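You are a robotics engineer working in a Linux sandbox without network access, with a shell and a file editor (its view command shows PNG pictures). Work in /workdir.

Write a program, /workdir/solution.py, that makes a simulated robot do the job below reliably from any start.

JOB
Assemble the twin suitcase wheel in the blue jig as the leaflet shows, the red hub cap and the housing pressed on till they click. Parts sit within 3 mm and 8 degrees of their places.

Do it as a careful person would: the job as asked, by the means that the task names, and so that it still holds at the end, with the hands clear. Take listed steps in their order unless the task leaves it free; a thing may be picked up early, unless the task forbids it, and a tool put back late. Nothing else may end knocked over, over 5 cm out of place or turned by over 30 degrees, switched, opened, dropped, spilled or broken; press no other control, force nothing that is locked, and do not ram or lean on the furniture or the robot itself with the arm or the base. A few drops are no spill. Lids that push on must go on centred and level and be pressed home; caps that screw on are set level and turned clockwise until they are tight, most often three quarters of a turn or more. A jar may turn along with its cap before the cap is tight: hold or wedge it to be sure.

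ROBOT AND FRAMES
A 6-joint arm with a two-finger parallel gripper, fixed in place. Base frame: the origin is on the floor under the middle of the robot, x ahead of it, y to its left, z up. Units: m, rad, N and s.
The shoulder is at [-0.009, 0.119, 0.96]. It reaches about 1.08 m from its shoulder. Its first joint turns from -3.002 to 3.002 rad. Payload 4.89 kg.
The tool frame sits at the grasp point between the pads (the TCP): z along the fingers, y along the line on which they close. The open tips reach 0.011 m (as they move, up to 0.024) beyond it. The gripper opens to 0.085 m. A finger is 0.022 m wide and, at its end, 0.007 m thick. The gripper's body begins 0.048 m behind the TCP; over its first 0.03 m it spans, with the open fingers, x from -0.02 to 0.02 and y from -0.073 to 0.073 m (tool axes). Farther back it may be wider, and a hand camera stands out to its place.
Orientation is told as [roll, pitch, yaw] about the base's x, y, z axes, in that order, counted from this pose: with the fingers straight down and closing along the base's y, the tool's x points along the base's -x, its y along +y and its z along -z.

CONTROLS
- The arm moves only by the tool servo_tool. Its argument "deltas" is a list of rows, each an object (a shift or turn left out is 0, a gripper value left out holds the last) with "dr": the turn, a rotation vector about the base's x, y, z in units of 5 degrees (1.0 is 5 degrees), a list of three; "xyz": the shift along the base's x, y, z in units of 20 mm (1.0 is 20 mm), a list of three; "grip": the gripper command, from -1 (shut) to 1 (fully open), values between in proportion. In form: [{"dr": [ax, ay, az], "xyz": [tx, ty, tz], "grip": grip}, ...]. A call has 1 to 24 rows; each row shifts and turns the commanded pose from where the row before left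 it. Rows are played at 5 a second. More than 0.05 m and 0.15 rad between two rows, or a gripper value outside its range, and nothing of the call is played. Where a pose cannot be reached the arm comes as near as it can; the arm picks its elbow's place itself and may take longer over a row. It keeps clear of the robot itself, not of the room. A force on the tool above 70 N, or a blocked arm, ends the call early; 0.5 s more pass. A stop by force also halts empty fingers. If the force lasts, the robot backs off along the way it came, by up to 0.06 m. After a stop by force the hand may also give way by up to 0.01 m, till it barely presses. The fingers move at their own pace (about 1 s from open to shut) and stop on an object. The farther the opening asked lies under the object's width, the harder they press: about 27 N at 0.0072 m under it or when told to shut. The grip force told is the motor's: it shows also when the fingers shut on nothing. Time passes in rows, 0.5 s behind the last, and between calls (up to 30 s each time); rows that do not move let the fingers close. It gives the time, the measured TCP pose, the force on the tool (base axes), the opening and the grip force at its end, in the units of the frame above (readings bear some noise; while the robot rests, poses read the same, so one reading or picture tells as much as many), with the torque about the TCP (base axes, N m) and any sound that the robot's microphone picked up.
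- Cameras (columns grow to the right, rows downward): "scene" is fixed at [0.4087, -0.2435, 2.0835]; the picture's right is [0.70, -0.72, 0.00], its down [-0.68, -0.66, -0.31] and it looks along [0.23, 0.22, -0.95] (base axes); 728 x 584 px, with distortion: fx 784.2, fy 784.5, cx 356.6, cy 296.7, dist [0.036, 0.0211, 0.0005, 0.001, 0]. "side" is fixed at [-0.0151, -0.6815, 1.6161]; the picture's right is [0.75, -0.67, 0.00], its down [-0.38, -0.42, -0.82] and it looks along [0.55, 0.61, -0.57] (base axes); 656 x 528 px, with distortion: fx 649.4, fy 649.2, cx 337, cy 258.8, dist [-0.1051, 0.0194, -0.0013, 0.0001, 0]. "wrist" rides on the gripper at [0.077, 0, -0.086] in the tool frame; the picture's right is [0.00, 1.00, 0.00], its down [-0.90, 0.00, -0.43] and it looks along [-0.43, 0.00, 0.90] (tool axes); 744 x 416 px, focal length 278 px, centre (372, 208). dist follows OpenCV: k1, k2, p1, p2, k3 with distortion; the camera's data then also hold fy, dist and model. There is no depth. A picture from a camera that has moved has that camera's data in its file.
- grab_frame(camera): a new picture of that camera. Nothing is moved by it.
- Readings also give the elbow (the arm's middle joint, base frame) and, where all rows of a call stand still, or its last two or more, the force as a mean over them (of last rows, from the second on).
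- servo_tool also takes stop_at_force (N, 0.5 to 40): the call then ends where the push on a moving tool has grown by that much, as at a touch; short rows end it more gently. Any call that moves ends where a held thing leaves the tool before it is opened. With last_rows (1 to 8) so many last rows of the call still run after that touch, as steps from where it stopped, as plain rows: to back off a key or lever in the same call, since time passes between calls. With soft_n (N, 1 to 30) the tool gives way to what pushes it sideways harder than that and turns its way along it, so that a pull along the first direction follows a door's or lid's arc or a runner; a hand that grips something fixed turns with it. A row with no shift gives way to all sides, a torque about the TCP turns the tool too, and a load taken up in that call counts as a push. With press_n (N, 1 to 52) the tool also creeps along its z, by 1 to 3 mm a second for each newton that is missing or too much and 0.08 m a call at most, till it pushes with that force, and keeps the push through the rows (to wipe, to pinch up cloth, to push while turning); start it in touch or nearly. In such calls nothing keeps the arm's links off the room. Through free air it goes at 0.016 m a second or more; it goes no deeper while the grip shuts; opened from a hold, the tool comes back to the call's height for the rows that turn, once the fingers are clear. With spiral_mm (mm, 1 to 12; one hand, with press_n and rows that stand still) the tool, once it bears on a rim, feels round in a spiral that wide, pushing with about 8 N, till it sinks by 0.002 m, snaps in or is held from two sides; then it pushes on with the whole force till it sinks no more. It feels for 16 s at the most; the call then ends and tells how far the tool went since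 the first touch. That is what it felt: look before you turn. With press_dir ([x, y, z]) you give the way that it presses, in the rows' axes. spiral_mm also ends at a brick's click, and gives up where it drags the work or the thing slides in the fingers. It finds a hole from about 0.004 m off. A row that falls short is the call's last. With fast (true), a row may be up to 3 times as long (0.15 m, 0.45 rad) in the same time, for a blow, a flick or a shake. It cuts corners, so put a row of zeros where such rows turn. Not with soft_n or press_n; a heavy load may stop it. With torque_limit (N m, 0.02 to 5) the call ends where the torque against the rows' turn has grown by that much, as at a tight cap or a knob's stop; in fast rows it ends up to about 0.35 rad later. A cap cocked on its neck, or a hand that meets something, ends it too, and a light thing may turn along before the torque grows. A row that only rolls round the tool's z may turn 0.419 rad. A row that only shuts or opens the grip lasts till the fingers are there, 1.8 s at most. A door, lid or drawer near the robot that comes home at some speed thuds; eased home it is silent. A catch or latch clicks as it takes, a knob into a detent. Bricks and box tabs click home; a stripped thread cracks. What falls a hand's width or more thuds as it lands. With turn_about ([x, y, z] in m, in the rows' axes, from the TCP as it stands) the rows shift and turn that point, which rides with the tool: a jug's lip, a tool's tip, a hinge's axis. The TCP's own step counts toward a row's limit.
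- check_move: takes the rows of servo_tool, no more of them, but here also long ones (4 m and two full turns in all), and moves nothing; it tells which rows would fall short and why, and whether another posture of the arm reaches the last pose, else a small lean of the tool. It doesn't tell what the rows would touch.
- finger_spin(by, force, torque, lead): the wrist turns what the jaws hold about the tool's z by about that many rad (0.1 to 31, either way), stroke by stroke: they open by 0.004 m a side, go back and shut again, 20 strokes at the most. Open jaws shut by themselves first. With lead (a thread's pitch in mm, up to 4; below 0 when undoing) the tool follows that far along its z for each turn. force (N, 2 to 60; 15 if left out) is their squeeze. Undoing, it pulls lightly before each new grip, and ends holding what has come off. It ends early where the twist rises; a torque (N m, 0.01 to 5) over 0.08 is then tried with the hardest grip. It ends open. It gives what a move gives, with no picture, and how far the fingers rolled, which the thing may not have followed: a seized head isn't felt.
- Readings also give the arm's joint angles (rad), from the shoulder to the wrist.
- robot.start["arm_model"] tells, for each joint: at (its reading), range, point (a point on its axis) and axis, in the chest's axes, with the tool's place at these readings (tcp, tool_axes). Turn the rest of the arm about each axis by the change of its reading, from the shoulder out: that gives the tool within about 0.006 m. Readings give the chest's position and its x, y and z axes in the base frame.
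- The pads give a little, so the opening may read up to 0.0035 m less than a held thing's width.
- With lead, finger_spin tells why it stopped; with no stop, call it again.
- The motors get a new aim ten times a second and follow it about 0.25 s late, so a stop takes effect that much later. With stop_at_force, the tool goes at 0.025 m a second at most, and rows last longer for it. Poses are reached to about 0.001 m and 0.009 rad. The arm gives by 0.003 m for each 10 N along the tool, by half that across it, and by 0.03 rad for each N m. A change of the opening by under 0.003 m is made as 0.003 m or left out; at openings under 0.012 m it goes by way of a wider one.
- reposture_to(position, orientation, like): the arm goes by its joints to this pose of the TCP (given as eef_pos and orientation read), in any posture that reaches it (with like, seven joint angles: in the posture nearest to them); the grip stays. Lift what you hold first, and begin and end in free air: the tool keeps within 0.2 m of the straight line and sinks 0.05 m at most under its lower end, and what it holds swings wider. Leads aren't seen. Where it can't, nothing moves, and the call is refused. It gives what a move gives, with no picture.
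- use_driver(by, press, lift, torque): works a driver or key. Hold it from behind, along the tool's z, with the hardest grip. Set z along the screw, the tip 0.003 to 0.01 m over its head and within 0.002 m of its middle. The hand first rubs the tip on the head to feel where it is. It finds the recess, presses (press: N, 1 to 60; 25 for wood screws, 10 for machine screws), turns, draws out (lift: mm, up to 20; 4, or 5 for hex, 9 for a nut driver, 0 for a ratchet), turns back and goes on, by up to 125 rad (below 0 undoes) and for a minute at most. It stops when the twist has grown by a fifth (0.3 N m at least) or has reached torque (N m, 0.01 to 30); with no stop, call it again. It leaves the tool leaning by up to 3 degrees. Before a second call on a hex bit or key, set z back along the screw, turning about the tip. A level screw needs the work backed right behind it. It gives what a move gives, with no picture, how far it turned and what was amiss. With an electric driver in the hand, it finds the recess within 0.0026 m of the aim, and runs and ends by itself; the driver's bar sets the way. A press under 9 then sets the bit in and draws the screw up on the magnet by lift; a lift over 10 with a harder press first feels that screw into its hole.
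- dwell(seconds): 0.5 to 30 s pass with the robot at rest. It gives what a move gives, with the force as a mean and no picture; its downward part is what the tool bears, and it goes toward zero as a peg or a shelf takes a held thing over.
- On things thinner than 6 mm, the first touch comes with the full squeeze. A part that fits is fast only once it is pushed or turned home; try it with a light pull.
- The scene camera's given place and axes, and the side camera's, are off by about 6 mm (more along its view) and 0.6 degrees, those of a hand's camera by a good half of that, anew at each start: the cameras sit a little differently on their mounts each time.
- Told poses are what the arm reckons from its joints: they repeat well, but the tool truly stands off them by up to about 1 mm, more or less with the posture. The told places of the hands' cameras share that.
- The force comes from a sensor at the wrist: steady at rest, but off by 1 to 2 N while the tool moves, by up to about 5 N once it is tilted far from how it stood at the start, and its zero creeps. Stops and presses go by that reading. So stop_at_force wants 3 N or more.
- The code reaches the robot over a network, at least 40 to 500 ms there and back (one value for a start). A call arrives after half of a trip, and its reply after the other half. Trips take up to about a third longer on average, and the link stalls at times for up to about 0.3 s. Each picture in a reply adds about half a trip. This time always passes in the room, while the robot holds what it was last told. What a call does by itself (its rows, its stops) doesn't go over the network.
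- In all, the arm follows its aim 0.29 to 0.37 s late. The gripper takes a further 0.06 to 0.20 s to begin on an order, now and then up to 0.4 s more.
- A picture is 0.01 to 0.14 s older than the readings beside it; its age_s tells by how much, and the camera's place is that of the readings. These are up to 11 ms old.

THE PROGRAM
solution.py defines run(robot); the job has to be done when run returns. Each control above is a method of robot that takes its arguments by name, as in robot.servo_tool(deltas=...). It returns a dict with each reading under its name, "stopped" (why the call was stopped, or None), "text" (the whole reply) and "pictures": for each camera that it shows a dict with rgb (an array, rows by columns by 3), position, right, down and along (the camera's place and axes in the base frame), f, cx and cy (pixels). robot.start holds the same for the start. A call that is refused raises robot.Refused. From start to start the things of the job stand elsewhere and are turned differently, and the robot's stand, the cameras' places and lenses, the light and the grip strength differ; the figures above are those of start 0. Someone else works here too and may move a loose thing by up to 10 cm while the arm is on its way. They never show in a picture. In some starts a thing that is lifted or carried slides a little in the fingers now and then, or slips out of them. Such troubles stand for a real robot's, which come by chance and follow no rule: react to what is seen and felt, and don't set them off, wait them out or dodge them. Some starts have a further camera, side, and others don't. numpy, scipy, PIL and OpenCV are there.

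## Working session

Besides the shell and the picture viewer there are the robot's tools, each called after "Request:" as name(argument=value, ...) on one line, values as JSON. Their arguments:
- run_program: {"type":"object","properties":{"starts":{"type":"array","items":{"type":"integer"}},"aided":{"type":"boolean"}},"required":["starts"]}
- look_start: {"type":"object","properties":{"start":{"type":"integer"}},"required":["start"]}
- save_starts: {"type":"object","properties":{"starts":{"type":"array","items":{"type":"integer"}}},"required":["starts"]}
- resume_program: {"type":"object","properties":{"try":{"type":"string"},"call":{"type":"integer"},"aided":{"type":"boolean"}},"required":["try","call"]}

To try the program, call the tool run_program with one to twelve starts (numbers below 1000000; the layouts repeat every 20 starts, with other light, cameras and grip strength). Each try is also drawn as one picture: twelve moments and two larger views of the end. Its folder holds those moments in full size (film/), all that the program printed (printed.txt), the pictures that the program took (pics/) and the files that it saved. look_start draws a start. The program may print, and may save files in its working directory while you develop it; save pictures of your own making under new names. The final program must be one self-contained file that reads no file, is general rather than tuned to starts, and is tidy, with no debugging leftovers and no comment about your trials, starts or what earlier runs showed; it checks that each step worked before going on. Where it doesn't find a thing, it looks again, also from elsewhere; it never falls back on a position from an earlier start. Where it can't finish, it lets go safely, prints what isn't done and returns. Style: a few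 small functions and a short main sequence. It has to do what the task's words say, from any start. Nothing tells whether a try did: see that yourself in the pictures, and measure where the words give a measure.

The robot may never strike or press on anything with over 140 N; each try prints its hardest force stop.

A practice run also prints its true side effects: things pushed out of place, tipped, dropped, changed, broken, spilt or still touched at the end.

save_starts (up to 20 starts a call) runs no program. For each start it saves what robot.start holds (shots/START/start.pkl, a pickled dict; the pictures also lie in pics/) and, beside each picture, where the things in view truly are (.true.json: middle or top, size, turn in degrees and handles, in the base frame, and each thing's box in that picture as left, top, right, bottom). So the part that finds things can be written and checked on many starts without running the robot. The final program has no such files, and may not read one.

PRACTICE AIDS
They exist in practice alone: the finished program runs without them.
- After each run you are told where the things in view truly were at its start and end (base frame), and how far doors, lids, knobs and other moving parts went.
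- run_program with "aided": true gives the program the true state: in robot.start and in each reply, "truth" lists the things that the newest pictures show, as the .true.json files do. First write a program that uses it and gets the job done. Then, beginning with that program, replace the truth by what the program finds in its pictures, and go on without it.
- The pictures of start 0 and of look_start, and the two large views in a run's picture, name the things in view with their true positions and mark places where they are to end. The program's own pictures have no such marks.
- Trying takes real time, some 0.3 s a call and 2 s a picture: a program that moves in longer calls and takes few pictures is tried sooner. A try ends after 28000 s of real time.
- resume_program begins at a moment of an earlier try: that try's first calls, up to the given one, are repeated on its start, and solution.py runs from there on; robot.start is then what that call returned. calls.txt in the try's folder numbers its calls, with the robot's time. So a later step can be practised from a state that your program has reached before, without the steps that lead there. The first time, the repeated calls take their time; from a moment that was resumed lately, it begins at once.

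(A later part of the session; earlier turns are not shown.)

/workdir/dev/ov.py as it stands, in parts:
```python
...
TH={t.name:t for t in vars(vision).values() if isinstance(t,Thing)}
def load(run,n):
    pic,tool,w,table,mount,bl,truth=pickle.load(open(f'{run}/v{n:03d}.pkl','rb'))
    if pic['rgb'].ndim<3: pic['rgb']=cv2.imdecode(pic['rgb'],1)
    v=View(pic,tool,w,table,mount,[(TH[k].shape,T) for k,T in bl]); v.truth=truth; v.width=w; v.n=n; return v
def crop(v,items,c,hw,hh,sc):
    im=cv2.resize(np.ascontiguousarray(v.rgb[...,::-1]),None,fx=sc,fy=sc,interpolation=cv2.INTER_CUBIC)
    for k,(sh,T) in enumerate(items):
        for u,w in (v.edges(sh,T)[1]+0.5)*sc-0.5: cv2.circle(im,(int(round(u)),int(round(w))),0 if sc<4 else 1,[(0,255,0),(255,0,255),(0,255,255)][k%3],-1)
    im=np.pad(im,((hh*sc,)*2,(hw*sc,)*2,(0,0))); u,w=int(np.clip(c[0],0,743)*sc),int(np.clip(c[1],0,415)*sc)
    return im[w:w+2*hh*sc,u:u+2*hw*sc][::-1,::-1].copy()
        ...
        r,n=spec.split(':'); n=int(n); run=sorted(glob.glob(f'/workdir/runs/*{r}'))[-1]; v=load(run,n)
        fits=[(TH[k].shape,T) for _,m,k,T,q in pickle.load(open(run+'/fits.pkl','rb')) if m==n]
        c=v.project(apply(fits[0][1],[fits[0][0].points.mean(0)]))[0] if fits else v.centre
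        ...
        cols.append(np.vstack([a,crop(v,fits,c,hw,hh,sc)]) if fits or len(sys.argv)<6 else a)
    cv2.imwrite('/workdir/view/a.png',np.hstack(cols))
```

Request:
run_program(starts=[184,185,186,187,188,189,190,191,192,193,194,195])

```text
start 184: the program ran to its end; ended at 732 s after 346 calls; force stops 0; side effects: none; picture: runs/031_start184/film.png
truly, at the start (base frame, m): axle pin middle [0.612, -0.022, 0.766], turned -154.0 degrees; suitcase wheel middle [0.83, -0.046, 0.746], turned -28.0 degrees; suitcase wheel middle [0.771, 0.193, 0.746], turned -134.0 degrees; wheel fork middle [0.774, -0.174, 0.768], turned 0.0 degrees; thrust bearing middle [0.692, -0.169, 0.763], turned 0.0 degrees; hub cap middle [0.835, 0.036, 0.746], turned 44.0 degrees; wheel housing middle [0.717, -0.264, 0.76], turned -16.0 degrees; fork rest middle [0.732, -0.169, 0.751], turned -90.0 degrees
truly, at the end (base frame, m): axle pin middle [0.72, 0.01, 0.782], turned 115.0 degrees; suitcase wheel middle [0.72, 0.01, 0.794], turned -120.0 degrees; suitcase wheel middle [0.72, 0.01, 0.768], turned 135.0 degrees; wheel fork middle [0.728, -0.016, 0.781], turned 0.0 degrees; thrust bearing middle [0.731, -0.032, 0.781], turned 0.0 degrees; hub cap middle [0.72, 0.01, 0.807], turned -32.0 degrees; wheel housing middle [0.731, -0.053, 0.781], turned 0.0 degrees; fork rest middle [0.732, -0.169, 0.751], turned -90.0 degrees; leaflet middle [1.016, -0.066, 0.873], turned -90.0 degrees
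truly, parts that move: white card box inner wall turns from 90 (shut) to 0 (open) degrees: -0 at the start, -0 to -0 on the way, -0 at the end; stapler arm turns from 0 (shut) to 9 (open) degrees: -0 at the start, -0 to -0 on the way, -0 at the end; white card box wall top turns from 90 (shut) to 0 (open) degrees: -0 at the start, -0 to -0 on the way, -0 at the end
Trying again: stopped in row 5: the held thing left the tool; the commanded pose is now the measured one

start 185: the program ran to its end; ended at 860 s after 482 calls; force stops 0; side effects: none; picture: runs/031_start185/film.png
truly, at the start (base frame, m): axle pin middle [0.691, 0.291, 0.766], turned -128.0 degrees; suitcase wheel middle [0.565, 0.298, 0.746], turned -19.0 degrees; suitcase wheel middle [0.837, 0.225, 0.746], turned 158.0 degrees; wheel fork middle [0.765, -0.037, 0.768], turned 11.0 degrees; thrust bearing middle [0.684, -0.047, 0.763], turned 11.0 degrees; hub cap middle [0.772, 0.052, 0.746], turned 160.0 degrees; wheel housing middle [0.556, 0.098, 0.76], turned 28.0 degrees; fork rest middle [0.724, -0.04, 0.751], turned -79.0 degrees
truly, at the end (base frame, m): axle pin middle [0.72, 0.16, 0.782], turned 142.0 degrees; suitcase wheel middle [0.72, 0.161, 0.769], turned -108.0 degrees; suitcase wheel middle [0.72, 0.16, 0.794], turned 68.0 degrees; wheel fork middle [0.728, 0.134, 0.781], turned 0.0 degrees; thrust bearing middle [0.731, 0.118, 0.781], turned 0.0 degrees; hub cap middle [0.72, 0.16, 0.807], turned 131.0 degrees; wheel housing middle [0.731, 0.097, 0.781], turned -180.0 degrees; fork rest middle [0.723, -0.04, 0.751], turned -79.0 degrees; leaflet middle [1.034, 0.222, 0.873], turned -82.0 degrees
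truly, parts that move: stapler arm turns from 0 (shut) to 9 (open) degrees: -0 at the start, -0 to -0 on the way, -0 at the end; white card box inner wall turns from 90 (shut) to 0 (open) degrees: -0 at the start, -0 to -0 on the way, -0 at the end
Trying again: stopped in row 1: the held thing left the tool; the commanded pose is now the measured one
Trying again: stopped in row 6: the held thing left the tool; the commanded pose is now the measured one
Trying again: stopped in row 4: the held thing left the tool; the commanded pose is now the measured one

start 186: the program ran to its end; ended at 833 s after 448 calls; force stops 0; side effects: none; picture: runs/031_start186/film.png
truly, at the start (base frame, m): axle pin middle [0.684, 0.187, 0.766], turned 143.0 degrees; suitcase wheel middle [0.512, 0.131, 0.746], turned -83.0 degrees; suitcase wheel middle [0.761, 0.126, 0.746], turned -138.0 degrees; wheel fork middle [0.747, -0.187, 0.768], turned -27.0 degrees; thrust bearing middle [0.677, -0.146, 0.763], turned -27.0 degrees; hub cap middle [0.795, 0.27, 0.746], turned 134.0 degrees; wheel housing middle [0.554, -0.099, 0.76], turned 20.0 degrees
truly, at the end (base frame, m): axle pin middle [0.67, 0.061, 0.782], turned 55.0 degrees; suitcase wheel middle [0.67, 0.061, 0.769], turned -173.0 degrees; suitcase wheel middle [0.67, 0.061, 0.794], turned 133.0 degrees; wheel fork middle [0.678, 0.034, 0.781], turned 0.0 degrees; thrust bearing middle [0.681, 0.019, 0.781], turned 0.0 degrees; hub cap middle [0.67, 0.061, 0.807], turned -59.0 degrees; wheel housing middle [0.681, -0.002, 0.781], turned 0.0 degrees; fork rest middle [0.713, -0.164, 0.751], turned -117.0 degrees; leaflet middle [0.975, 0.097, 0.873], turned -100.0 degrees
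truly, parts that move: stapler arm turns from 0 (shut) to 9 (open) degrees: -0 at the start, -0 to -0 on the way, -0 at the end; white card box inner wall turns from 90 (shut) to 0 (open) degrees: -0 at the start, -0 to -0 on the way, -0 at the end; white card box right front ear turns from 90 (shut) to 0 (open) degrees: -0 at the start, -0 to -0 on the way, -0 at the end; white card box front wall turns from 90 (shut) to 0 (open) degrees: -0 at the start, -0 to -0 on the way, -0 at the end; white card box wall top turns from 90 (shut) to 0 (open) degrees: -0 at the start, -0 to -0 on the way, -0 at the end
Trying again: stopped in row 6: the held thing left the tool; the commanded pose is now the measured one
Trying again: stopped in row 5: the held thing left the tool; the commanded pose is now the measured one

start 187: the program ran to its end; ended at 140 s after 68 calls; force stops 0; side effects: none; picture: runs/031_start187/film.png
truly, at the start (base frame, m): axle pin middle [0.795, 0.031, 0.766], turned 110.0 degrees; suitcase wheel middle [0.751, 0.246, 0.746], turned -58.0 degrees; suitcase wheel middle [0.494, 0.107, 0.746], turned -10.0 degrees; wheel fork middle [0.735, -0.089, 0.768], turned -1.0 degrees; thrust bearing middle [0.654, -0.082, 0.763], turned -1.0 degrees; hub cap middle [0.6, -0.212, 0.746], turned 16.0 degrees; wheel housing middle [0.539, -0.117, 0.76], turned 2.0 degrees; fork rest middle [0.694, -0.083, 0.751], turned -91.0 degrees
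truly, at the end (base frame, m): axle pin middle [0.659, 0.196, 0.766], turned 135.0 degrees; suitcase wheel middle [0.751, 0.246, 0.746], turned -58.0 degrees; suitcase wheel middle [0.494, 0.107, 0.746], turned -10.0 degrees; wheel fork middle [0.735, -0.089, 0.768], turned -1.0 degrees; thrust bearing middle [0.654, -0.082, 0.763], turned -1.0 degrees; hub cap middle [0.6, -0.212, 0.746], turned 16.0 degrees; wheel housing middle [0.539, -0.117, 0.76], turned 2.0 degrees; leaflet middle [0.967, 0.201, 0.873], turned -95.0 degrees; fork rest middle [0.694, -0.083, 0.751], turned -91.0 degrees; packet of rings middle [0.665, 0.55, 0.75], turned 4.0 degrees; roll of webbing middle [0.54, 0.555, 0.75], turned -90.0 degrees
Trying again: the axle pin has slid too far in the fingers
Not done: stopped in row 19: the held thing left the tool; the commanded pose is now the measured one. Still t axle pin, wheel, fork, wheel, hub cap, thrust bearing, housing

start 188: the program ran to its end; ended at 560 s after 310 calls; force stops 0; side effects: none; picture: runs/031_start188/film.png
truly, at the start (base frame, m): axle pin middle [0.799, -0.059, 0.766], turned 102.0 degrees; suitcase wheel middle [0.667, 0.097, 0.746], turned 117.0 degrees; suitcase wheel middle [0.714, -0.14, 0.746], turned 142.0 degrees; wheel fork middle [0.784, -0.286, 0.768], turned -15.0 degrees; thrust bearing middle [0.706, -0.26, 0.763], turned -15.0 degrees; hub cap middle [0.488, -0.187, 0.746], turned -166.0 degrees; wheel housing middle [0.569, -0.107, 0.76], turned 28.0 degrees; leaflet middle [0.952, -0.001, 0.873], turned -91.0 degrees; packet of rings middle [0.665, 0.4, 0.75], turned 4.0 degrees; roll of webbing middle [0.54, 0.405, 0.75], turned -90.0 degrees
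truly, at the end (base frame, m): axle pin middle [0.67, -0.039, 0.782], turned 13.0 degrees; suitcase wheel middle [0.67, -0.039, 0.769], turned 27.0 degrees; suitcase wheel middle [0.67, -0.039, 0.794], turned 47.0 degrees; wheel fork middle [0.678, -0.066, 0.781], turned 0.0 degrees; thrust bearing middle [0.681, -0.081, 0.781], turned 0.0 degrees; hub cap middle [0.67, -0.039, 0.807], turned 150.0 degrees; wheel housing middle [0.681, -0.102, 0.781], turned 0.0 degrees; fork rest middle [0.745, -0.271, 0.751], turned -105.0 degrees; leaflet middle [0.952, -0.001, 0.873], turned -91.0 degrees
truly, parts that move: stapler arm turns from 0 (shut) to 9 (open) degrees: -0 at the start, -0 to -0 on the way, -0 at the end; white card box inner wall turns from 90 (shut) to 0 (open) degrees: -0 at the start, -0 to -0 on the way, -0 at the end

start 189: the program ran to its end; ended at 671 s after 316 calls; force stops 0; side effects: none; picture: runs/031_start189/film.png
truly, at the start (base frame, m): axle pin middle [0.541, 0.076, 0.766], turned 102.0 degrees; suitcase wheel middle [0.68, 0.184, 0.746], turned -57.0 degrees; suitcase wheel middle [0.522, 0.137, 0.746], turned 93.0 degrees; wheel fork middle [0.771, -0.173, 0.768], turned -17.0 degrees; thrust bearing middle [0.695, -0.144, 0.763], turned -17.0 degrees; hub cap middle [0.589, 0.022, 0.746], turned 105.0 degrees; wheel housing middle [0.542, -0.103, 0.76], turned -32.0 degrees; fork rest middle [0.733, -0.156, 0.751], turned -107.0 degrees
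truly, at the end (base frame, m): axle pin middle [0.67, 0.061, 0.782], turned 11.0 degrees; suitcase wheel middle [0.67, 0.061, 0.794], turned -147.0 degrees; suitcase wheel middle [0.67, 0.061, 0.769], turned 2.0 degrees; wheel fork middle [0.678, 0.034, 0.781], turned 0.0 degrees; thrust bearing middle [0.681, 0.019, 0.781], turned 0.0 degrees; hub cap middle [0.67, 0.061, 0.807], turned 15.0 degrees; wheel housing middle [0.681, -0.002, 0.781], turned 0.0 degrees; fork rest middle [0.733, -0.156, 0.751], turned -107.0 degrees; leaflet middle [0.993, 0.052, 0.873], turned -88.0 degrees

start 190: the program ran to its end; ended at 892 s after 454 calls; force stops 0; side effects: none; picture: runs/031_start190/film.png
truly, at the start (base frame, m): axle pin middle [0.732, 0.082, 0.766], turned 47.0 degrees; suitcase wheel middle [0.871, -0.04, 0.746], turned 157.0 degrees; suitcase wheel middle [0.824, 0.075, 0.746], turned 79.0 degrees; wheel fork middle [0.865, -0.277, 0.768], turned -13.0 degrees; thrust bearing middle [0.787, -0.253, 0.763], turned -13.0 degrees; hub cap middle [0.694, -0.146, 0.746], turned -121.0 degrees; wheel housing middle [0.661, -0.232, 0.76], turned 20.0 degrees
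truly, at the end (base frame, m): axle pin middle [0.77, -0.039, 0.782], turned -45.0 degrees; suitcase wheel middle [0.77, -0.039, 0.769], turned 95.0 degrees; suitcase wheel middle [0.77, -0.039, 0.794], turned -15.0 degrees; wheel fork middle [0.778, -0.066, 0.781], turned 0.0 degrees; thrust bearing middle [0.781, -0.082, 0.781], turned -1.0 degrees; hub cap middle [0.77, -0.039, 0.807], turned 147.0 degrees; wheel housing middle [0.812, 0.094, 0.76], turned -174.0 degrees; packet of rings middle [0.765, 0.4, 0.75], turned 4.0 degrees; leaflet middle [1.075, -0.126, 0.873], turned -90.0 degrees; roll of webbing middle [0.64, 0.405, 0.75], turned -90.0 degrees; fork rest middle [0.826, -0.262, 0.751], turned -103.0 degrees
truly, parts that move: stapler arm turns from 0 (shut) to 9 (open) degrees: -0 at the start, -0 to -0 on the way, -0 at the end
Trying again: stopped in row 6: the held thing left the tool; the commanded pose is now the measured one
Trying again: the housing would not go on
Not done: stopped in row 8: the held thing left the tool; the commanded pose is now the measured one. Still to housing

start 191: the program ran to its end; ended at 648 s after 347 calls; force stops 0; side effects: none; picture: runs/031_start191/film.png
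truly, at the start (base frame, m): axle pin middle [0.841, 0.014, 0.766], turned 133.0 degrees; suitcase wheel middle [0.616, -0.137, 0.746], turned 173.0 degrees; suitcase wheel middle [0.616, 0.071, 0.746], turned 37.0 degrees; wheel fork middle [0.818, -0.221, 0.768], turned -21.0 degrees; thrust bearing middle [0.744, -0.187, 0.763], turned -21.0 degrees; hub cap middle [0.559, -0.27, 0.746], turned -126.0 degrees; wheel housing middle [0.527, -0.103, 0.76], turned -1.0 degrees; fork rest middle [0.781, -0.201, 0.751], turned -111.0 degrees
truly, at the end (base frame, m): axle pin middle [0.72, 0.011, 0.782], turned 42.0 degrees; suitcase wheel middle [0.72, 0.011, 0.794], turned 95.0 degrees; suitcase wheel middle [0.72, 0.01, 0.769], turned -54.0 degrees; wheel fork middle [0.728, -0.016, 0.781], turned 0.0 degrees; thrust bearing middle [0.731, -0.032, 0.781], turned 0.0 degrees; hub cap middle [0.72, 0.011, 0.807], turned 144.0 degrees; wheel housing middle [0.731, -0.053, 0.781], turned 0.0 degrees; fork rest middle [0.781, -0.201, 0.751], turned -111.0 degrees; leaflet middle [1.044, -0.041, 0.873], turned -95.0 degrees
Trying again: the wheel has moved or was missed

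start 192: the program ran to its end; ended at 644 s after 308 calls; force stops 0; side effects: none; picture: runs/031_start192/film.png
truly, at the start (base frame, m): axle pin middle [0.829, 0.112, 0.766], turned -100.0 degrees; suitcase wheel middle [0.863, -0.094, 0.746], turned -8.0 degrees; suitcase wheel middle [0.831, 0.232, 0.746], turned 72.0 degrees; wheel fork middle [0.887, -0.214, 0.768], turned -3.0 degrees; thrust bearing middle [0.806, -0.205, 0.763], turned -3.0 degrees; hub cap middle [0.748, 0.297, 0.746], turned -150.0 degrees; wheel housing middle [0.704, -0.098, 0.76], turned -28.0 degrees; roll of webbing middle [0.64, 0.455, 0.75], turned -90.0 degrees
truly, at the end (base frame, m): axle pin middle [0.77, 0.011, 0.782], turned 169.0 degrees; suitcase wheel middle [0.77, 0.01, 0.794], turned -99.0 degrees; suitcase wheel middle [0.77, 0.01, 0.769], turned -20.0 degrees; wheel fork middle [0.778, -0.016, 0.781], turned 0.0 degrees; thrust bearing middle [0.781, -0.032, 0.781], turned 0.0 degrees; hub cap middle [0.77, 0.011, 0.807], turned 119.0 degrees; wheel housing middle [0.781, -0.053, 0.781], turned 0.0 degrees; fork rest middle [0.846, -0.207, 0.751], turned -93.0 degrees; leaflet middle [1.085, 0.032, 0.873], turned -89.0 degrees
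truly, parts that move: stapler arm turns from 0 (shut) to 9 (open) degrees: -0 at the start, -0 to -0 on the way, -0 at the end; white card box inner wall turns from 90 (shut) to 0 (open) degrees: -0 at the start, -0 to -0 on the way, -0 at the end; white card box wall top turns from 90 (shut) to 0 (open) degrees: -0 at the start, -0 to -0 on the way, -0 at the end; white card box front wall turns from 90 (shut) to 0 (open) degrees: -0 at the start, -0 to -0 on the way, -0 at the end; white card box right front ear turns from 90 (shut) to 0 (open) degrees: -0 at the start, -0 to -0 on the way, -0 at the end; white card box left front ear turns from 90 (shut) to 0 (open) degrees: -0 at the start, -0 to -0 on the way, -0 at the end

start 193: the program ran to its end; ended at 579 s after 318 calls; force stops 0; side effects: none; picture: runs/031_start193/film.png
truly, at the start (base frame, m): axle pin middle [0.823, 0.184, 0.766], turned -114.0 degrees; suitcase wheel middle [0.572, 0.117, 0.746], turned 102.0 degrees; suitcase wheel middle [0.795, 0.016, 0.746], turned 138.0 degrees; wheel fork middle [0.764, -0.123, 0.768], turned -3.0 degrees; thrust bearing middle [0.683, -0.114, 0.763], turned -3.0 degrees; hub cap middle [0.61, 0.032, 0.746], turned 30.0 degrees; wheel housing middle [0.542, 0.009, 0.76], turned -5.0 degrees; fork rest middle [0.723, -0.116, 0.751], turned -93.0 degrees
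truly, at the end (base frame, m): axle pin middle [0.72, 0.061, 0.782], turned 156.0 degrees; suitcase wheel middle [0.72, 0.06, 0.769], turned 11.0 degrees; suitcase wheel middle [0.72, 0.061, 0.794], turned 48.0 degrees; wheel fork middle [0.728, 0.034, 0.781], turned 0.0 degrees; thrust bearing middle [0.731, 0.018, 0.781], turned 0.0 degrees; hub cap middle [0.72, 0.061, 0.807], turned -60.0 degrees; wheel housing middle [0.731, -0.003, 0.781], turned 0.0 degrees; fork rest middle [0.723, -0.116, 0.751], turned -93.0 degrees; leaflet middle [1.003, -0.053, 0.873], turned -106.0 degrees
truly, parts that move: stapler arm turns from 0 (shut) to 9 (open) degrees: -0 at the start, -0 to -0 on the way, -0 at the end

start 194: the program ran to its end; ended at 576 s after 297 calls; force stops 0; side effects: none; picture: runs/031_start194/film.png
truly, at the start (base frame, m): axle pin middle [0.553, 0.347, 0.766], turned 32.0 degrees; suitcase wheel middle [0.595, 0.003, 0.746], turned 84.0 degrees; suitcase wheel middle [0.715, 0.326, 0.746], turned 26.0 degrees; wheel fork middle [0.699, -0.136, 0.768], turned -5.0 degrees; thrust bearing middle [0.619, -0.124, 0.763], turned -5.0 degrees; hub cap middle [0.489, -0.179, 0.746], turned -154.0 degrees; wheel housing middle [0.482, -0.009, 0.76], turned 10.0 degrees; fork rest middle [0.658, -0.127, 0.751], turned -95.0 degrees
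truly, at the end (base frame, m): axle pin middle [0.67, 0.111, 0.782], turned -58.0 degrees; suitcase wheel middle [0.67, 0.111, 0.769], turned -6.0 degrees; suitcase wheel middle [0.67, 0.111, 0.794], turned -65.0 degrees; wheel fork middle [0.678, 0.084, 0.781], turned 0.0 degrees; thrust bearing middle [0.681, 0.068, 0.781], turned 0.0 degrees; hub cap middle [0.67, 0.111, 0.807], turned 162.0 degrees; wheel housing middle [0.681, 0.047, 0.781], turned 0.0 degrees; fork rest middle [0.658, -0.127, 0.751], turned -95.0 degrees; leaflet middle [0.918, 0.093, 0.873], turned -103.0 degrees
truly, parts that move: white card box inner wall turns from 90 (shut) to 0 (open) degrees: -0 at the start, -0 to -0 on the way, -0 at the end; white card box wall top turns from 90 (shut) to 0 (open) degrees: -0 at the start, -0 to -0 on the way, -0 at the end; white card box left front ear turns from 90 (shut) to 0 (open) degrees: -0 at the start, -0 to -0 on the way, -0 at the end; white card box front wall turns from 90 (shut) to 0 (open) degrees: -0 at the start, -0 to -0 on the way, -0 at the end; white card box right front ear turns from 90 (shut) to 0 (open) degrees: -0 at the start, -0 to -0 on the way, -0 at the end; stapler arm turns from 0 (shut) to 9 (open) degrees: -0 at the start, -0 to -0 on the way, -0 at the end

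start 195: the program ran to its end; ended at 568 s after 300 calls; force stops 0; side effects: none; picture: runs/031_start195/film.png
truly, at the start (base frame, m): axle pin middle [0.549, -0.165, 0.766], turned -21.0 degrees; suitcase wheel middle [0.637, 0.03, 0.746], turned 87.0 degrees; suitcase wheel middle [0.573, 0.112, 0.746], turned 166.0 degrees; wheel fork middle [0.816, -0.22, 0.768], turned 14.0 degrees; thrust bearing middle [0.736, -0.236, 0.763], turned 14.0 degrees; hub cap middle [0.819, 0.099, 0.746], turned -48.0 degrees; wheel housing middle [0.588, -0.23, 0.76], turned 10.0 degrees; fork rest middle [0.775, -0.226, 0.751], turned -76.0 degrees
truly, at the end (base frame, m): axle pin middle [0.72, -0.04, 0.782], turned -64.0 degrees; suitcase wheel middle [0.72, -0.04, 0.794], turned -2.0 degrees; suitcase wheel middle [0.72, -0.04, 0.769], turned 76.0 degrees; wheel fork middle [0.728, -0.066, 0.781], turned 0.0 degrees; thrust bearing middle [0.731, -0.082, 0.781], turned 0.0 degrees; hub cap middle [0.72, -0.04, 0.807], turned -138.0 degrees; wheel housing middle [0.731, -0.103, 0.781], turned 0.0 degrees; fork rest middle [0.775, -0.226, 0.751], turned -76.0 degrees; leaflet middle [0.995, -0.13, 0.873], turned -84.0 degrees
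truly, parts that move: stapler arm turns from 0 (shut) to 9 (open) degrees: -0 at the start, -0 to -0 on the way, -0 at the end; white card box inner wall turns from 90 (shut) to 0 (open) degrees: -0 at the start, -0 to -0 on the way, -0 at the end
```

```bash
cd /workdir && tail -22 runs/031_start187/log.txt | cut -c1-220; echo; grep -n "MEAS" runs/031_start190/log.txt | tail -4; tail -95 runs/031_start190/log.txt | cut -c1-200
```

```text
  mv #48 look_from  t=91.5 p=[756.   31.2 846.1] a=[-80.    0.2  -0.3] F=[-0.1, -0.8, -0.3] w=85.1 
MEAS v13 axle pin q=0.91 c=[794.7  31.  767.1] ypr=[-0. -0. -0.]  low=0.2 29s
PLAN [-0. -0. -0.] w 8 cost 0.25 final 0s
  mv #51 pick  t=106.1 p=[793.8  31.3 879. ] a=[ 0.1 -0.1 -0.1] F=[0.6, -0.8, 0.0] w=85.1 
  do #52 pick {'grip': 22} t=108.3 p=[793.9  31.2 879.1] a=[ 0.1 -0.1 -0.1] F=[0.4, -0.7, -0.1] w=21.7 
  mv #53 pick  t=109.7 p=[795.1  31.1 848.5] a=[ 0.1 -0.1 -0.1] F=[0.1, 0.2, -0.4] w=21.7 
FIT pick v14 axle pin q=0.87 moved=[-0.2 -0.1 -0.4][-0. -0.  0.] c=[794.8  30.8 766.7] ypr=[90.  0. -0.] 
  do #56 pick {'stop_at_force': 6} t=115.1 p=[795.   30.9 793.9] a=[ 0.1 -0.1 -0.1] F=[0.6, -0.2, -0.3] w=21.7 
  do #57 pick {'grip': 0} t=116.7 p=[794.9  31.  793.9] a=[ 0.1 -0.1 -0.1] F=[0.9, -0.1, -0.5] w=8.0 
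  mv #58 lift  t=118.5 p=[794.7  30.9 808.7] a=[ 0.1 -0.1 -0.1] F=[0.2, 0.2, -0.1] w=8.0 
  mv #59 lift  t=120.7 p=[794.6  31.  888.8] a=[ 0.1 -0.1 -0.1] F=[0.4, -0.1, -0.9] w=8.0 
  mv #60 put_on  t=124.1 p=[669.6 109.9 889.1] a=[-89.8  -0.   -0.2] F=[0.4, -0.8, -0.3] w=8.0 
  mv #61 put_on  t=125.8 p=[670.4 109.5 845.5] a=[-89.8  -0.   -0.2] F=[0.9, -0.6, 0.2] w=8.0 
FIT in_hand v15 axle pin q=0.30 moved=[ 0.2 -0.7  0.1][-0.  0. -0.] c=[669.5 109.9 818.9] ypr=[0. 0. 0.] 
SLID q=0.87 [-0.1 -0.4 12. ] [-0.  -0.1  0. ]
Trying again: the axle pin has slid too far in the fingers
  mv #64 lift  t=130.3 p=[670.1 109.6 860.3] a=[-89.8  -0.   -0.2] F=[0.2, 0.1, -0.8] w=8.0 
  mv #65 lift  t=132.0 p=[670.2 109.6 901.7] a=[-89.8  -0.   -0.2] F=[0.2, -0.4, -1.1] w=8.0 
  chk every row is in reach
  do #67 lowered  t=138.1 p=[657.3 211.1 901.2] a=[54.1 -0.2 -0.3] F=[0.2, -0.6, 0.4] w=0.0 ['heard: thud', 'stopped in row 19: the held thing left the tool']
Not done: stopped in row 19: the held thing left the tool; the commanded pose is now the measured one. Still to put on: axle pin, wheel, fork, wheel, hub cap, thrust bearing, housing
  do #68 release {'grip': 22} t=139.7 p=[657.3 211.1 901.2] a=[54.  -0.2 -0.3] F=[0.5, -0.7, 0.3] w=22.0 

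206:MEAS v56 housing q=0.66 c=[ 661.5 -232.3  761.1] ypr=[20.  0. -0.]  low=0.0 12s
244:MEAS v72 housing q=0.70 c=[ 758.2 -130.   757.5] ypr=[ -87. -137.  -90.]  low=0.9 10s
269:MEAS v76 housing q=0.85 c=[ 680.8 -190.   757.1] ypr=[ -71. -136.  -90.]  low=0.5 13s
293:MEAS v80 housing q=0.69 c=[654.5 -82.5 761.1] ypr=[-0. -0.  0.]  low=0.0 11s
  do #346 lowered {'stop_at_force': 5} t=681.9 p=[ 679.5 -189.7  783.3] a=[-114.8    0.1    0.1] F=[-0.3, -0.6, -0.3] w=40.2 
  do #347 lowered {'stop_at_force': 4} t=684.2 p=[ 680.4 -190.4  774.9] a=[-114.8    0.1    0.1] F=[-0.3, -0.6, 0.3] w=40.2 ['stopped in row 7: FS']
  do #348 release {'grip': 53} t=685.4 p=[ 680.4 -190.4  774.9] a=[-114.8    0.1    0.1] F=[-0.4, -0.4, 0.1] w=53.0 
  mv #349 lay_down  t=687.0 p=[ 680.4 -190.3  799.5] a=[-114.8    0.1    0.1] F=[-0.3, -0.8, -0.9] w=53.0 
  mv #350 look_from  t=688.7 p=[ 680.2 -190.2  846.5] a=[-114.8    0.1    0.2] F=[-0.3, -0.3, -0.3] w=53.0 
  do #351 look_from {'grip': 85} t=690.3 p=[ 680.2 -190.2  846.3] a=[-114.8    0.1    0.1] F=[-0.2, -0.3, -0.5] w=85.0 
  mv #352 look_from  t=696.0 p=[ 641.8 -190.1  845.8] a=[72.1 -0.3 -0.4] F=[-0.1, -0.6, -0.4] w=85.0 
  mv #353 look_from  t=697.0 p=[ 639.9 -190.5  845.9] a=[80.  -0.3 -0.3] F=[-0.7, 0.0, -0.1] w=85.0 
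  mv #356 look_from  t=701.7 p=[ 640.  -190.3  845.9] a=[-0.  -0.2  0. ] F=[-0.1, -0.8, -0.4] w=85.0 
  mv #359 look_from  t=706.3 p=[ 639.9 -190.4  845.8] a=[-79.9  -0.2  -0.1] F=[-0.5, -1.2, -0.5] w=85.0 
MEAS v76 housing q=0.85 c=[ 680.8 -190.   757.1] ypr=[ -71. -136.  -90.]  low=0.5 13s
PLAN [-25. -20.   0.] w 58 cost 1.30 down 1.23 [ 0. 70.  0.] off 0.00 2s
  mv #362 pick  t=724.2 p=[ 660.1 -180.4  865.9] a=[-24.8 -19.9  -0.1] F=[-0.5, -1.5, 0.7] w=85.0 
  do #363 pick {'grip': 72} t=725.4 p=[ 659.7 -180.6  866.1] a=[-24.9 -19.8  -0.1] F=[-0.2, -1.6, 0.3] w=72.2 
  mv #364 pick  t=726.6 p=[ 658.8 -179.7  836.2] a=[-24.9 -19.8  -0.1] F=[0.1, -1.5, 0.2] w=72.5 
FIT pick v77 housing q=0.88 moved=[ 0.1  0.8 -0.9][-0. -0.  0.] c=[ 681.6 -190.2  756.3] ypr=[-102. -167.  -90.] 
  do #367 pick {'stop_at_force': 6} t=731.5 p=[ 675.4 -188.1  784.7] a=[-24.9 -19.8  -0.1] F=[-0.7, -1.1, 0.5] w=72.2 
  do #368 pick {'grip': 0} t=733.6 p=[ 675.3 -188.1  784.8] a=[-24.9 -19.8  -0. ] F=[-0.5, -1.4, 0.5] w=58.1 
  mv #369 lift  t=735.3 p=[ 675.2 -187.9  799.2] a=[-24.9 -19.8  -0. ] F=[0.2, -2.0, -0.7] w=58.1 
  mv #370 lift  t=737.3 p=[ 675.3 -188.1  885.7] a=[-24.9 -19.8  -0. ] F=[-0.3, -1.5, -0.5] w=58.1 
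  chk every row is in reach
  mv #372 lowered  t=742.5 p=[ 654.6 -111.5  886. ] a=[-90.2  25.8  -0.3] F=[-0.1, 0.0, -1.4] w=58.1 
  mv #373 lowered  t=744.5 p=[ 654.7 -111.8  885. ] a=[-90.1  70.    0. ] F=[-1.4, 0.6, -2.4] w=58.1 
  do #374 lowered {'stop_at_force': 5} t=749.6 p=[ 654.6 -111.2  777. ] a=[-90.1  70.    0. ] F=[-1.5, 0.3, -1.7] w=58.1 
  do #375 lowered {'stop_at_force': 4} t=752.2 p=[ 654.5 -110.9  765.6] a=[-90.1  70.1  -0. ] F=[-1.1, 0.6, -0.6] w=58.1 ['stopped in row 7: FS']
  do #376 release {'grip': 72} t=753.7 p=[ 654.5 -110.9  765.6] a=[-90.1  70.1  -0. ] F=[-1.0, 0.5, -1.1] w=72.2 
  mv #377 lay_down  t=755.3 p=[ 654.4 -135.5  774.1] a=[-90.1  70.1  -0. ] F=[-1.1, 0.0, -1.5] w=72.2 
  mv #378 look_from  t=757.2 p=[ 654.4 -135.   846.2] a=[-90.2  70.    0. ] F=[-1.2, -0.3, -2.0] w=72.2 
  do #379 look_from {'grip': 85} t=758.6 p=[ 654.4 -135.   846.2] a=[-90.1  70.1   0. ] F=[-1.2, -0.3, -2.1] w=84.6 
  mv #380 look_from  t=760.6 p=[ 654.3 -134.8  845.9] a=[-90.   25.8  -0.1] F=[-0.3, 0.0, -1.1] w=84.6 
  mv #381 look_from  t=766.3 p=[615.8 -91.5 845.7] a=[73.1  1.2 -0.1] F=[-0.8, -1.2, -0.2] w=84.6 
  mv #382 look_from  t=767.3 p=[614.5 -89.9 845.4] a=[79.9 -0.1 -0.2] F=[-0.6, -0.7, 0.0] w=84.6 
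  mv #385 look_from  t=772.0 p=[614.6 -90.  845.7] a=[-0.3  0.1  0. ] F=[-0.5, -1.3, 0.2] w=84.6 
  mv #388 look_from  t=776.4 p=[614.6 -90.  845.5] a=[-80.2   0.1  -0.1] F=[-0.3, -0.8, 0.1] w=84.6 
MEAS v80 housing q=0.69 c=[654.5 -82.5 761.1] ypr=[-0. -0.  0.]  low=0.0 11s
PLAN [-90.   0.   0.] w 45 cost 0.30 final 0s
  mv #391 pick  t=790.7 p=[653.9 -81.3 859.5] a=[-90.1  -0.   -0.2] F=[-0.6, -0.4, -0.5] w=84.6 
  do #392 pick {'grip': 59} t=792.1 p=[653.8 -81.3 859.6] a=[-90.1  -0.   -0.1] F=[-0.9, -0.6, -0.4] w=58.9 
  mv #393 pick  t=793.1 p=[655.  -80.7 830.1] a=[-90.1  -0.   -0.1] F=[-0.8, -1.1, -0.4] w=58.9 
FIT pick v81 housing q=0.73 moved=[ 0.  -0.5 -0.9][0. 0. 0.] c=[654.5 -83.  760.1] ypr=[-0.  0.  0.] 
  do #396 pick {'stop_at_force': 6} t=798.0 p=[654.6 -81.  775.2] a=[-90.1  -0.   -0.1] F=[-0.2, -0.8, -0.1] w=58.9 
  do #397 pick {'grip': 0} t=800.1 p=[654.6 -81.1 775.4] a=[-90.1  -0.   -0.1] F=[-0.5, -0.7, 0.2] w=45.2 
  mv #398 lift  t=801.7 p=[654.9 -81.  790.6] a=[-90.1  -0.    0. ] F=[0.0, -1.3, -0.9] w=45.2 
  mv #399 lift  t=803.8 p=[654.2 -80.9 870.4] a=[-90.1  -0.   -0.1] F=[0.0, -0.8, -0.7] w=45.6 
  mv #400 put_on  t=805.6 p=[ 781.3 -123.4  869.7] a=[-90.1  -0.   -0.1] F=[-0.6, -0.6, -0.3] w=45.6 
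  mv #401 put_on  t=807.2 p=[ 781.3 -123.6  821.4] a=[-89.6  -0.   -0.1] F=[-0.3, -0.6, 0.0] w=45.6 
FIT in_hand v82 housing q=0.11 moved=[-0.  -0.4  0. ][-0.  0.  0.] c=[ 780.8 -125.   807.2] ypr=[ 0. -0.  0.] 
SLID q=0.58 [ 0.2 -2.3  4.2] [ -0.  -19.1  -0.1]
  mv #404 put_on  t=811.2 p=[ 783.9 -128.9  794.9] a=[-90.   19.   -0.1] F=[-0.4, 0.1, -1.3] w=45.6 
FIT in_hand v83 housing q=0.47 moved=[ 0.3 -0.6  0.1][ 0.  -0.  -0.1] c=[ 781.  -124.5  782. ] ypr=[ 0. -0. -0.] 
  mv #407 put_on  t=814.5 p=[ 783.9 -128.9  794.8] a=[-90.   19.   -0.1] F=[-0.4, 0.1, -1.4] w=45.6 
  do #408 put_on {'stop_at_force': 6} t=816.8 p=[ 784.3 -120.9  795.4] a=[-90.   18.9  -0.1] F=[-0.2, -1.3, -1.5] w=45.6 ['stopped in row 8: FS']
  mv #409 put_on  t=818.2 p=[ 783.5 -128.9  794.4] a=[-90.   19.   -0.1] F=[-0.9, 0.3, -1.4] w=45.6 
FIT in_hand v84 housing q=0.51 moved=[-0.   0.2  0. ][ 0.  -0.  -0.1] c=[ 781.  -124.5  781.5] ypr=[ 0. -0. -0.] 
  mv #412 put_on  t=821.4 p=[ 783.6 -128.9  794.4] a=[-90.   19.   -0.1] F=[-0.9, 0.2, -1.3] w=45.6 
  mv #413 put_on  t=822.5 p=[ 784.3 -129.8  795.2] a=[-90.   19.   -0.1] F=[-1.0, 0.2, -1.5] w=45.6 
  mv #414 put_on  t=823.5 p=[ 783.9 -129.4  794.9] a=[-90.   19.5  -0.1] F=[-0.8, -0.3, -1.4] w=45.6 
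  do #415 put_on {'stop_at_force': 6} t=825.8 p=[ 783.5 -120.9  795. ] a=[-90.   19.4  -0.1] F=[-0.4, -1.0, -0.9] w=45.6 ['stopped in row 8: FS']
  mv #416 put_on  t=827.2 p=[ 784.2 -128.9  794.6] a=[-90.   18.9  -0.1] F=[-0.5, 0.8, -1.0] w=45.6 
FIT in_hand v85 housing q=0.49 moved=[ 0.1 -0.2  0.1][ 0. -0. -0.] c=[ 781.2 -124.3  781.8] ypr=[ 0. -0. -0.] 
  mv #419 put_on  t=830.6 p=[ 784.6 -129.8  794.5] a=[-90.   19.   -0.1] F=[-0.4, 0.8, -1.0] w=45.6 
  mv #420 put_on  t=831.7 p=[ 786.  -129.5  795.3] a=[-90.   19.   -0.1] F=[-0.8, 0.3, -1.2] w=45.6 
  mv #421 put_on  t=832.7 p=[ 786.  -129.5  795.3] a=[-90.   19.   -0.1] F=[-0.7, 0.1, -1.2] w=45.6 
  mv #422 put_on  t=833.7 p=[ 784.5 -129.6  795. ] a=[-90.   19.   -0.1] F=[-1.0, -0.1, -1.4] w=45.6 
  do #423 put_on {'stop_at_force': 6} t=836.0 p=[ 785.2 -120.7  794.9] a=[-90.   19.   -0.1] F=[-0.4, -1.8, -1.3] w=45.6 ['stopped in row 8: FS']
  mv #424 put_on  t=837.4 p=[ 784.2 -129.7  794.7] a=[-90.   19.4  -0.4] F=[-0.7, 0.2, -0.9] w=45.6 
FIT in_hand v86 housing q=0.53 moved=[-0.3  0.1 -0.1][0. 0. 0.] c=[ 781.4 -125.3  781.8] ypr=[0. 0. 0.] 
  mv #427 put_on  t=841.0 p=[ 782.2 -129.1  795. ] a=[-90.   19.4  -0.5] F=[-0.3, 0.2, -1.1] w=45.6 
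  do #428 put_on {'stop_at_force': 6} t=843.3 p=[ 782.6 -120.7  795. ] a=[-89.9  19.2  -0.4] F=[-0.2, -1.2, -1.0] w=45.6 ['stopped in row 8: FS']
  mv #429 put_on  t=844.7 p=[ 783.5 -128.9  794.9] a=[-89.9  19.1   0.3] F=[-0.9, 0.4, -1.4] w=45.6 
FIT in_hand v87 housing q=0.51 moved=[-0.   0.1  0. ][ 0.  -0.   0.2] c=[ 780.9 -124.6  782. ] ypr=[ 0. -0. -0.] 
  mv #432 put_on  t=848.3 p=[ 783.5 -129.   793.4] a=[-89.9  19.1   0.3] F=[-0.4, 0.0, -0.8] w=45.6 
  do #433 put_on {'stop_at_force': 6} t=850.6 p=[ 783.4 -120.8  793.3] a=[-89.9  19.1   0.3] F=[-0.4, -1.9, -1.2] w=45.6 ['stopped in row 8: FS']
  mv #434 put_on  t=852.0 p=[ 783.7 -128.6  795.3] a=[-90.   19.2  -0.4] F=[-0.6, 0.2, -1.1] w=45.6 
FIT in_hand v88 housing q=0.53 moved=[0.3 0.1 0.1][ 0.  -0.  -0.1] c=[ 781.1 -123.9  782.4] ypr=[ 0.  0. -0.] 
  mv #437 put_on  t=855.2 p=[ 783.7 -129.8  796.5] a=[-90.   19.2  -0.4] F=[-0.8, 0.0, -1.2] w=45.6 
  do #438 put_on {'stop_at_force': 6} t=857.5 p=[ 784.3 -120.7  796.6] a=[-90.   19.1  -0.4] F=[-0.7, -1.5, -0.9] w=45.6 ['stopped in row 8: FS']
  mv #439 put_on  t=859.0 p=[ 783.2 -129.9  795.6] a=[-89.9  19.5  -0.1] F=[-0.5, 0.1, -0.8] w=45.6 
Trying again: the housing would not go on
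  mv #440 lift  t=860.6 p=[ 782.9 -129.4  810.4] a=[-89.9  19.5  -0.1] F=[-0.8, 0.5, -1.9] w=45.6 
  mv #441 lift  t=862.4 p=[ 783.  -129.3  873.6] a=[-89.9  19.5  -0.1] F=[-0.6, -0.1, -1.6] w=45.6 
  chk every row is in reach
  mv #443 lowered  t=865.2 p=[ 682.8 -189.8  872.6] a=[-115.2   19.2    0. ] F=[0.0, -0.2, -0.6] w=45.6 
  do #444 lowered {'stop_at_force': 5} t=869.9 p=[ 682.7 -189.9  786.5] a=[-115.1   19.1   -0.1] F=[-0.4, -0.3, 0.1] w=45.6 ['stopped in row 9: FS']
  chk every row is in reach
  mv #446 lowered  t=872.1 p=[ 682.8 -189.7  873.7] a=[-115.1   19.1   -0.1] F=[-0.1, -0.1, -1.4] w=45.6 
  mv #447 lowered  t=873.6 p=[ 683.8 -265.6  873.4] a=[-115.1   19.2   -0.1] F=[-0.5, 0.1, -1.2] w=45.6 
  do #448 lowered {'stop_at_force': 5} t=878.4 p=[ 683.5 -264.4  786.3] a=[-115.1   19.2    0.1] F=[-0.3, -0.5, 0.0] w=45.6 ['stopped in row 9: FS']
  chk every row is in reach
  mv #450 lowered  t=880.6 p=[ 683.6 -264.3  873.8] a=[-115.1   19.2    0.1] F=[-0.2, 0.5, -1.2] w=45.6 
  mv #451 lowered  t=884.1 p=[782.5  85.8 873.9] a=[-115.1   19.3    0. ] F=[-0.7, -0.3, -1.3] w=45.6 
  do #452 lowered {'stop_at_force': 5} t=888.0 p=[783.7  84.8 806. ] a=[-115.1   19.7    0.2] F=[-1.6, -0.1, 8.7] w=5.1 ['stopped in row 8: the held thing left the tool']
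Not done: stopped in row 8: the held thing left the tool; the commanded pose is now the measured one. Still to put on: housing
  do #453 release {'grip': 59} t=890.2 p=[783.5  84.7 806.1] a=[-115.1   19.6    0. ] F=[-0.1, -0.2, -0.3] w=59.3 
  mv #454 let_go  t=892.3 p=[783.1  84.7 888.5] a=[-115.1   19.6    0. ] F=[-0.3, -0.3, -0.5] w=59.3 
```

```bash
cd /workdir && python - <<'E'
import sys; sys.path.insert(0,'dev')
from ov import *
run='runs/031_start190'; fits=pickle.load(open(run+'/fits.pkl','rb'))
ims=[]
for n in (81,82,83,88):
    v=load(run,n)
    im=crop(v,[(TH[f[2]].shape,f[3]) for f in fits if f[1]==n],np.array([372,250.]),150,130,3); cv2.putText(im,f'{n}',(3,14),0,.5,(0,255,255)); ims.append(im)
cv2.imwrite('view/a.png',np.vstack([np.hstack(ims[:2]),np.hstack(ims[2:])]))
E
ls runs/031_start190/film
```

```text
00_0s.png
01_27s.png
02_65s.png
03_101s.png
04_130s.png
05_172s.png
06_266s.png
07_345s.png
08_427s.png
09_545s.png
10_766s.png
11_892s.png
```

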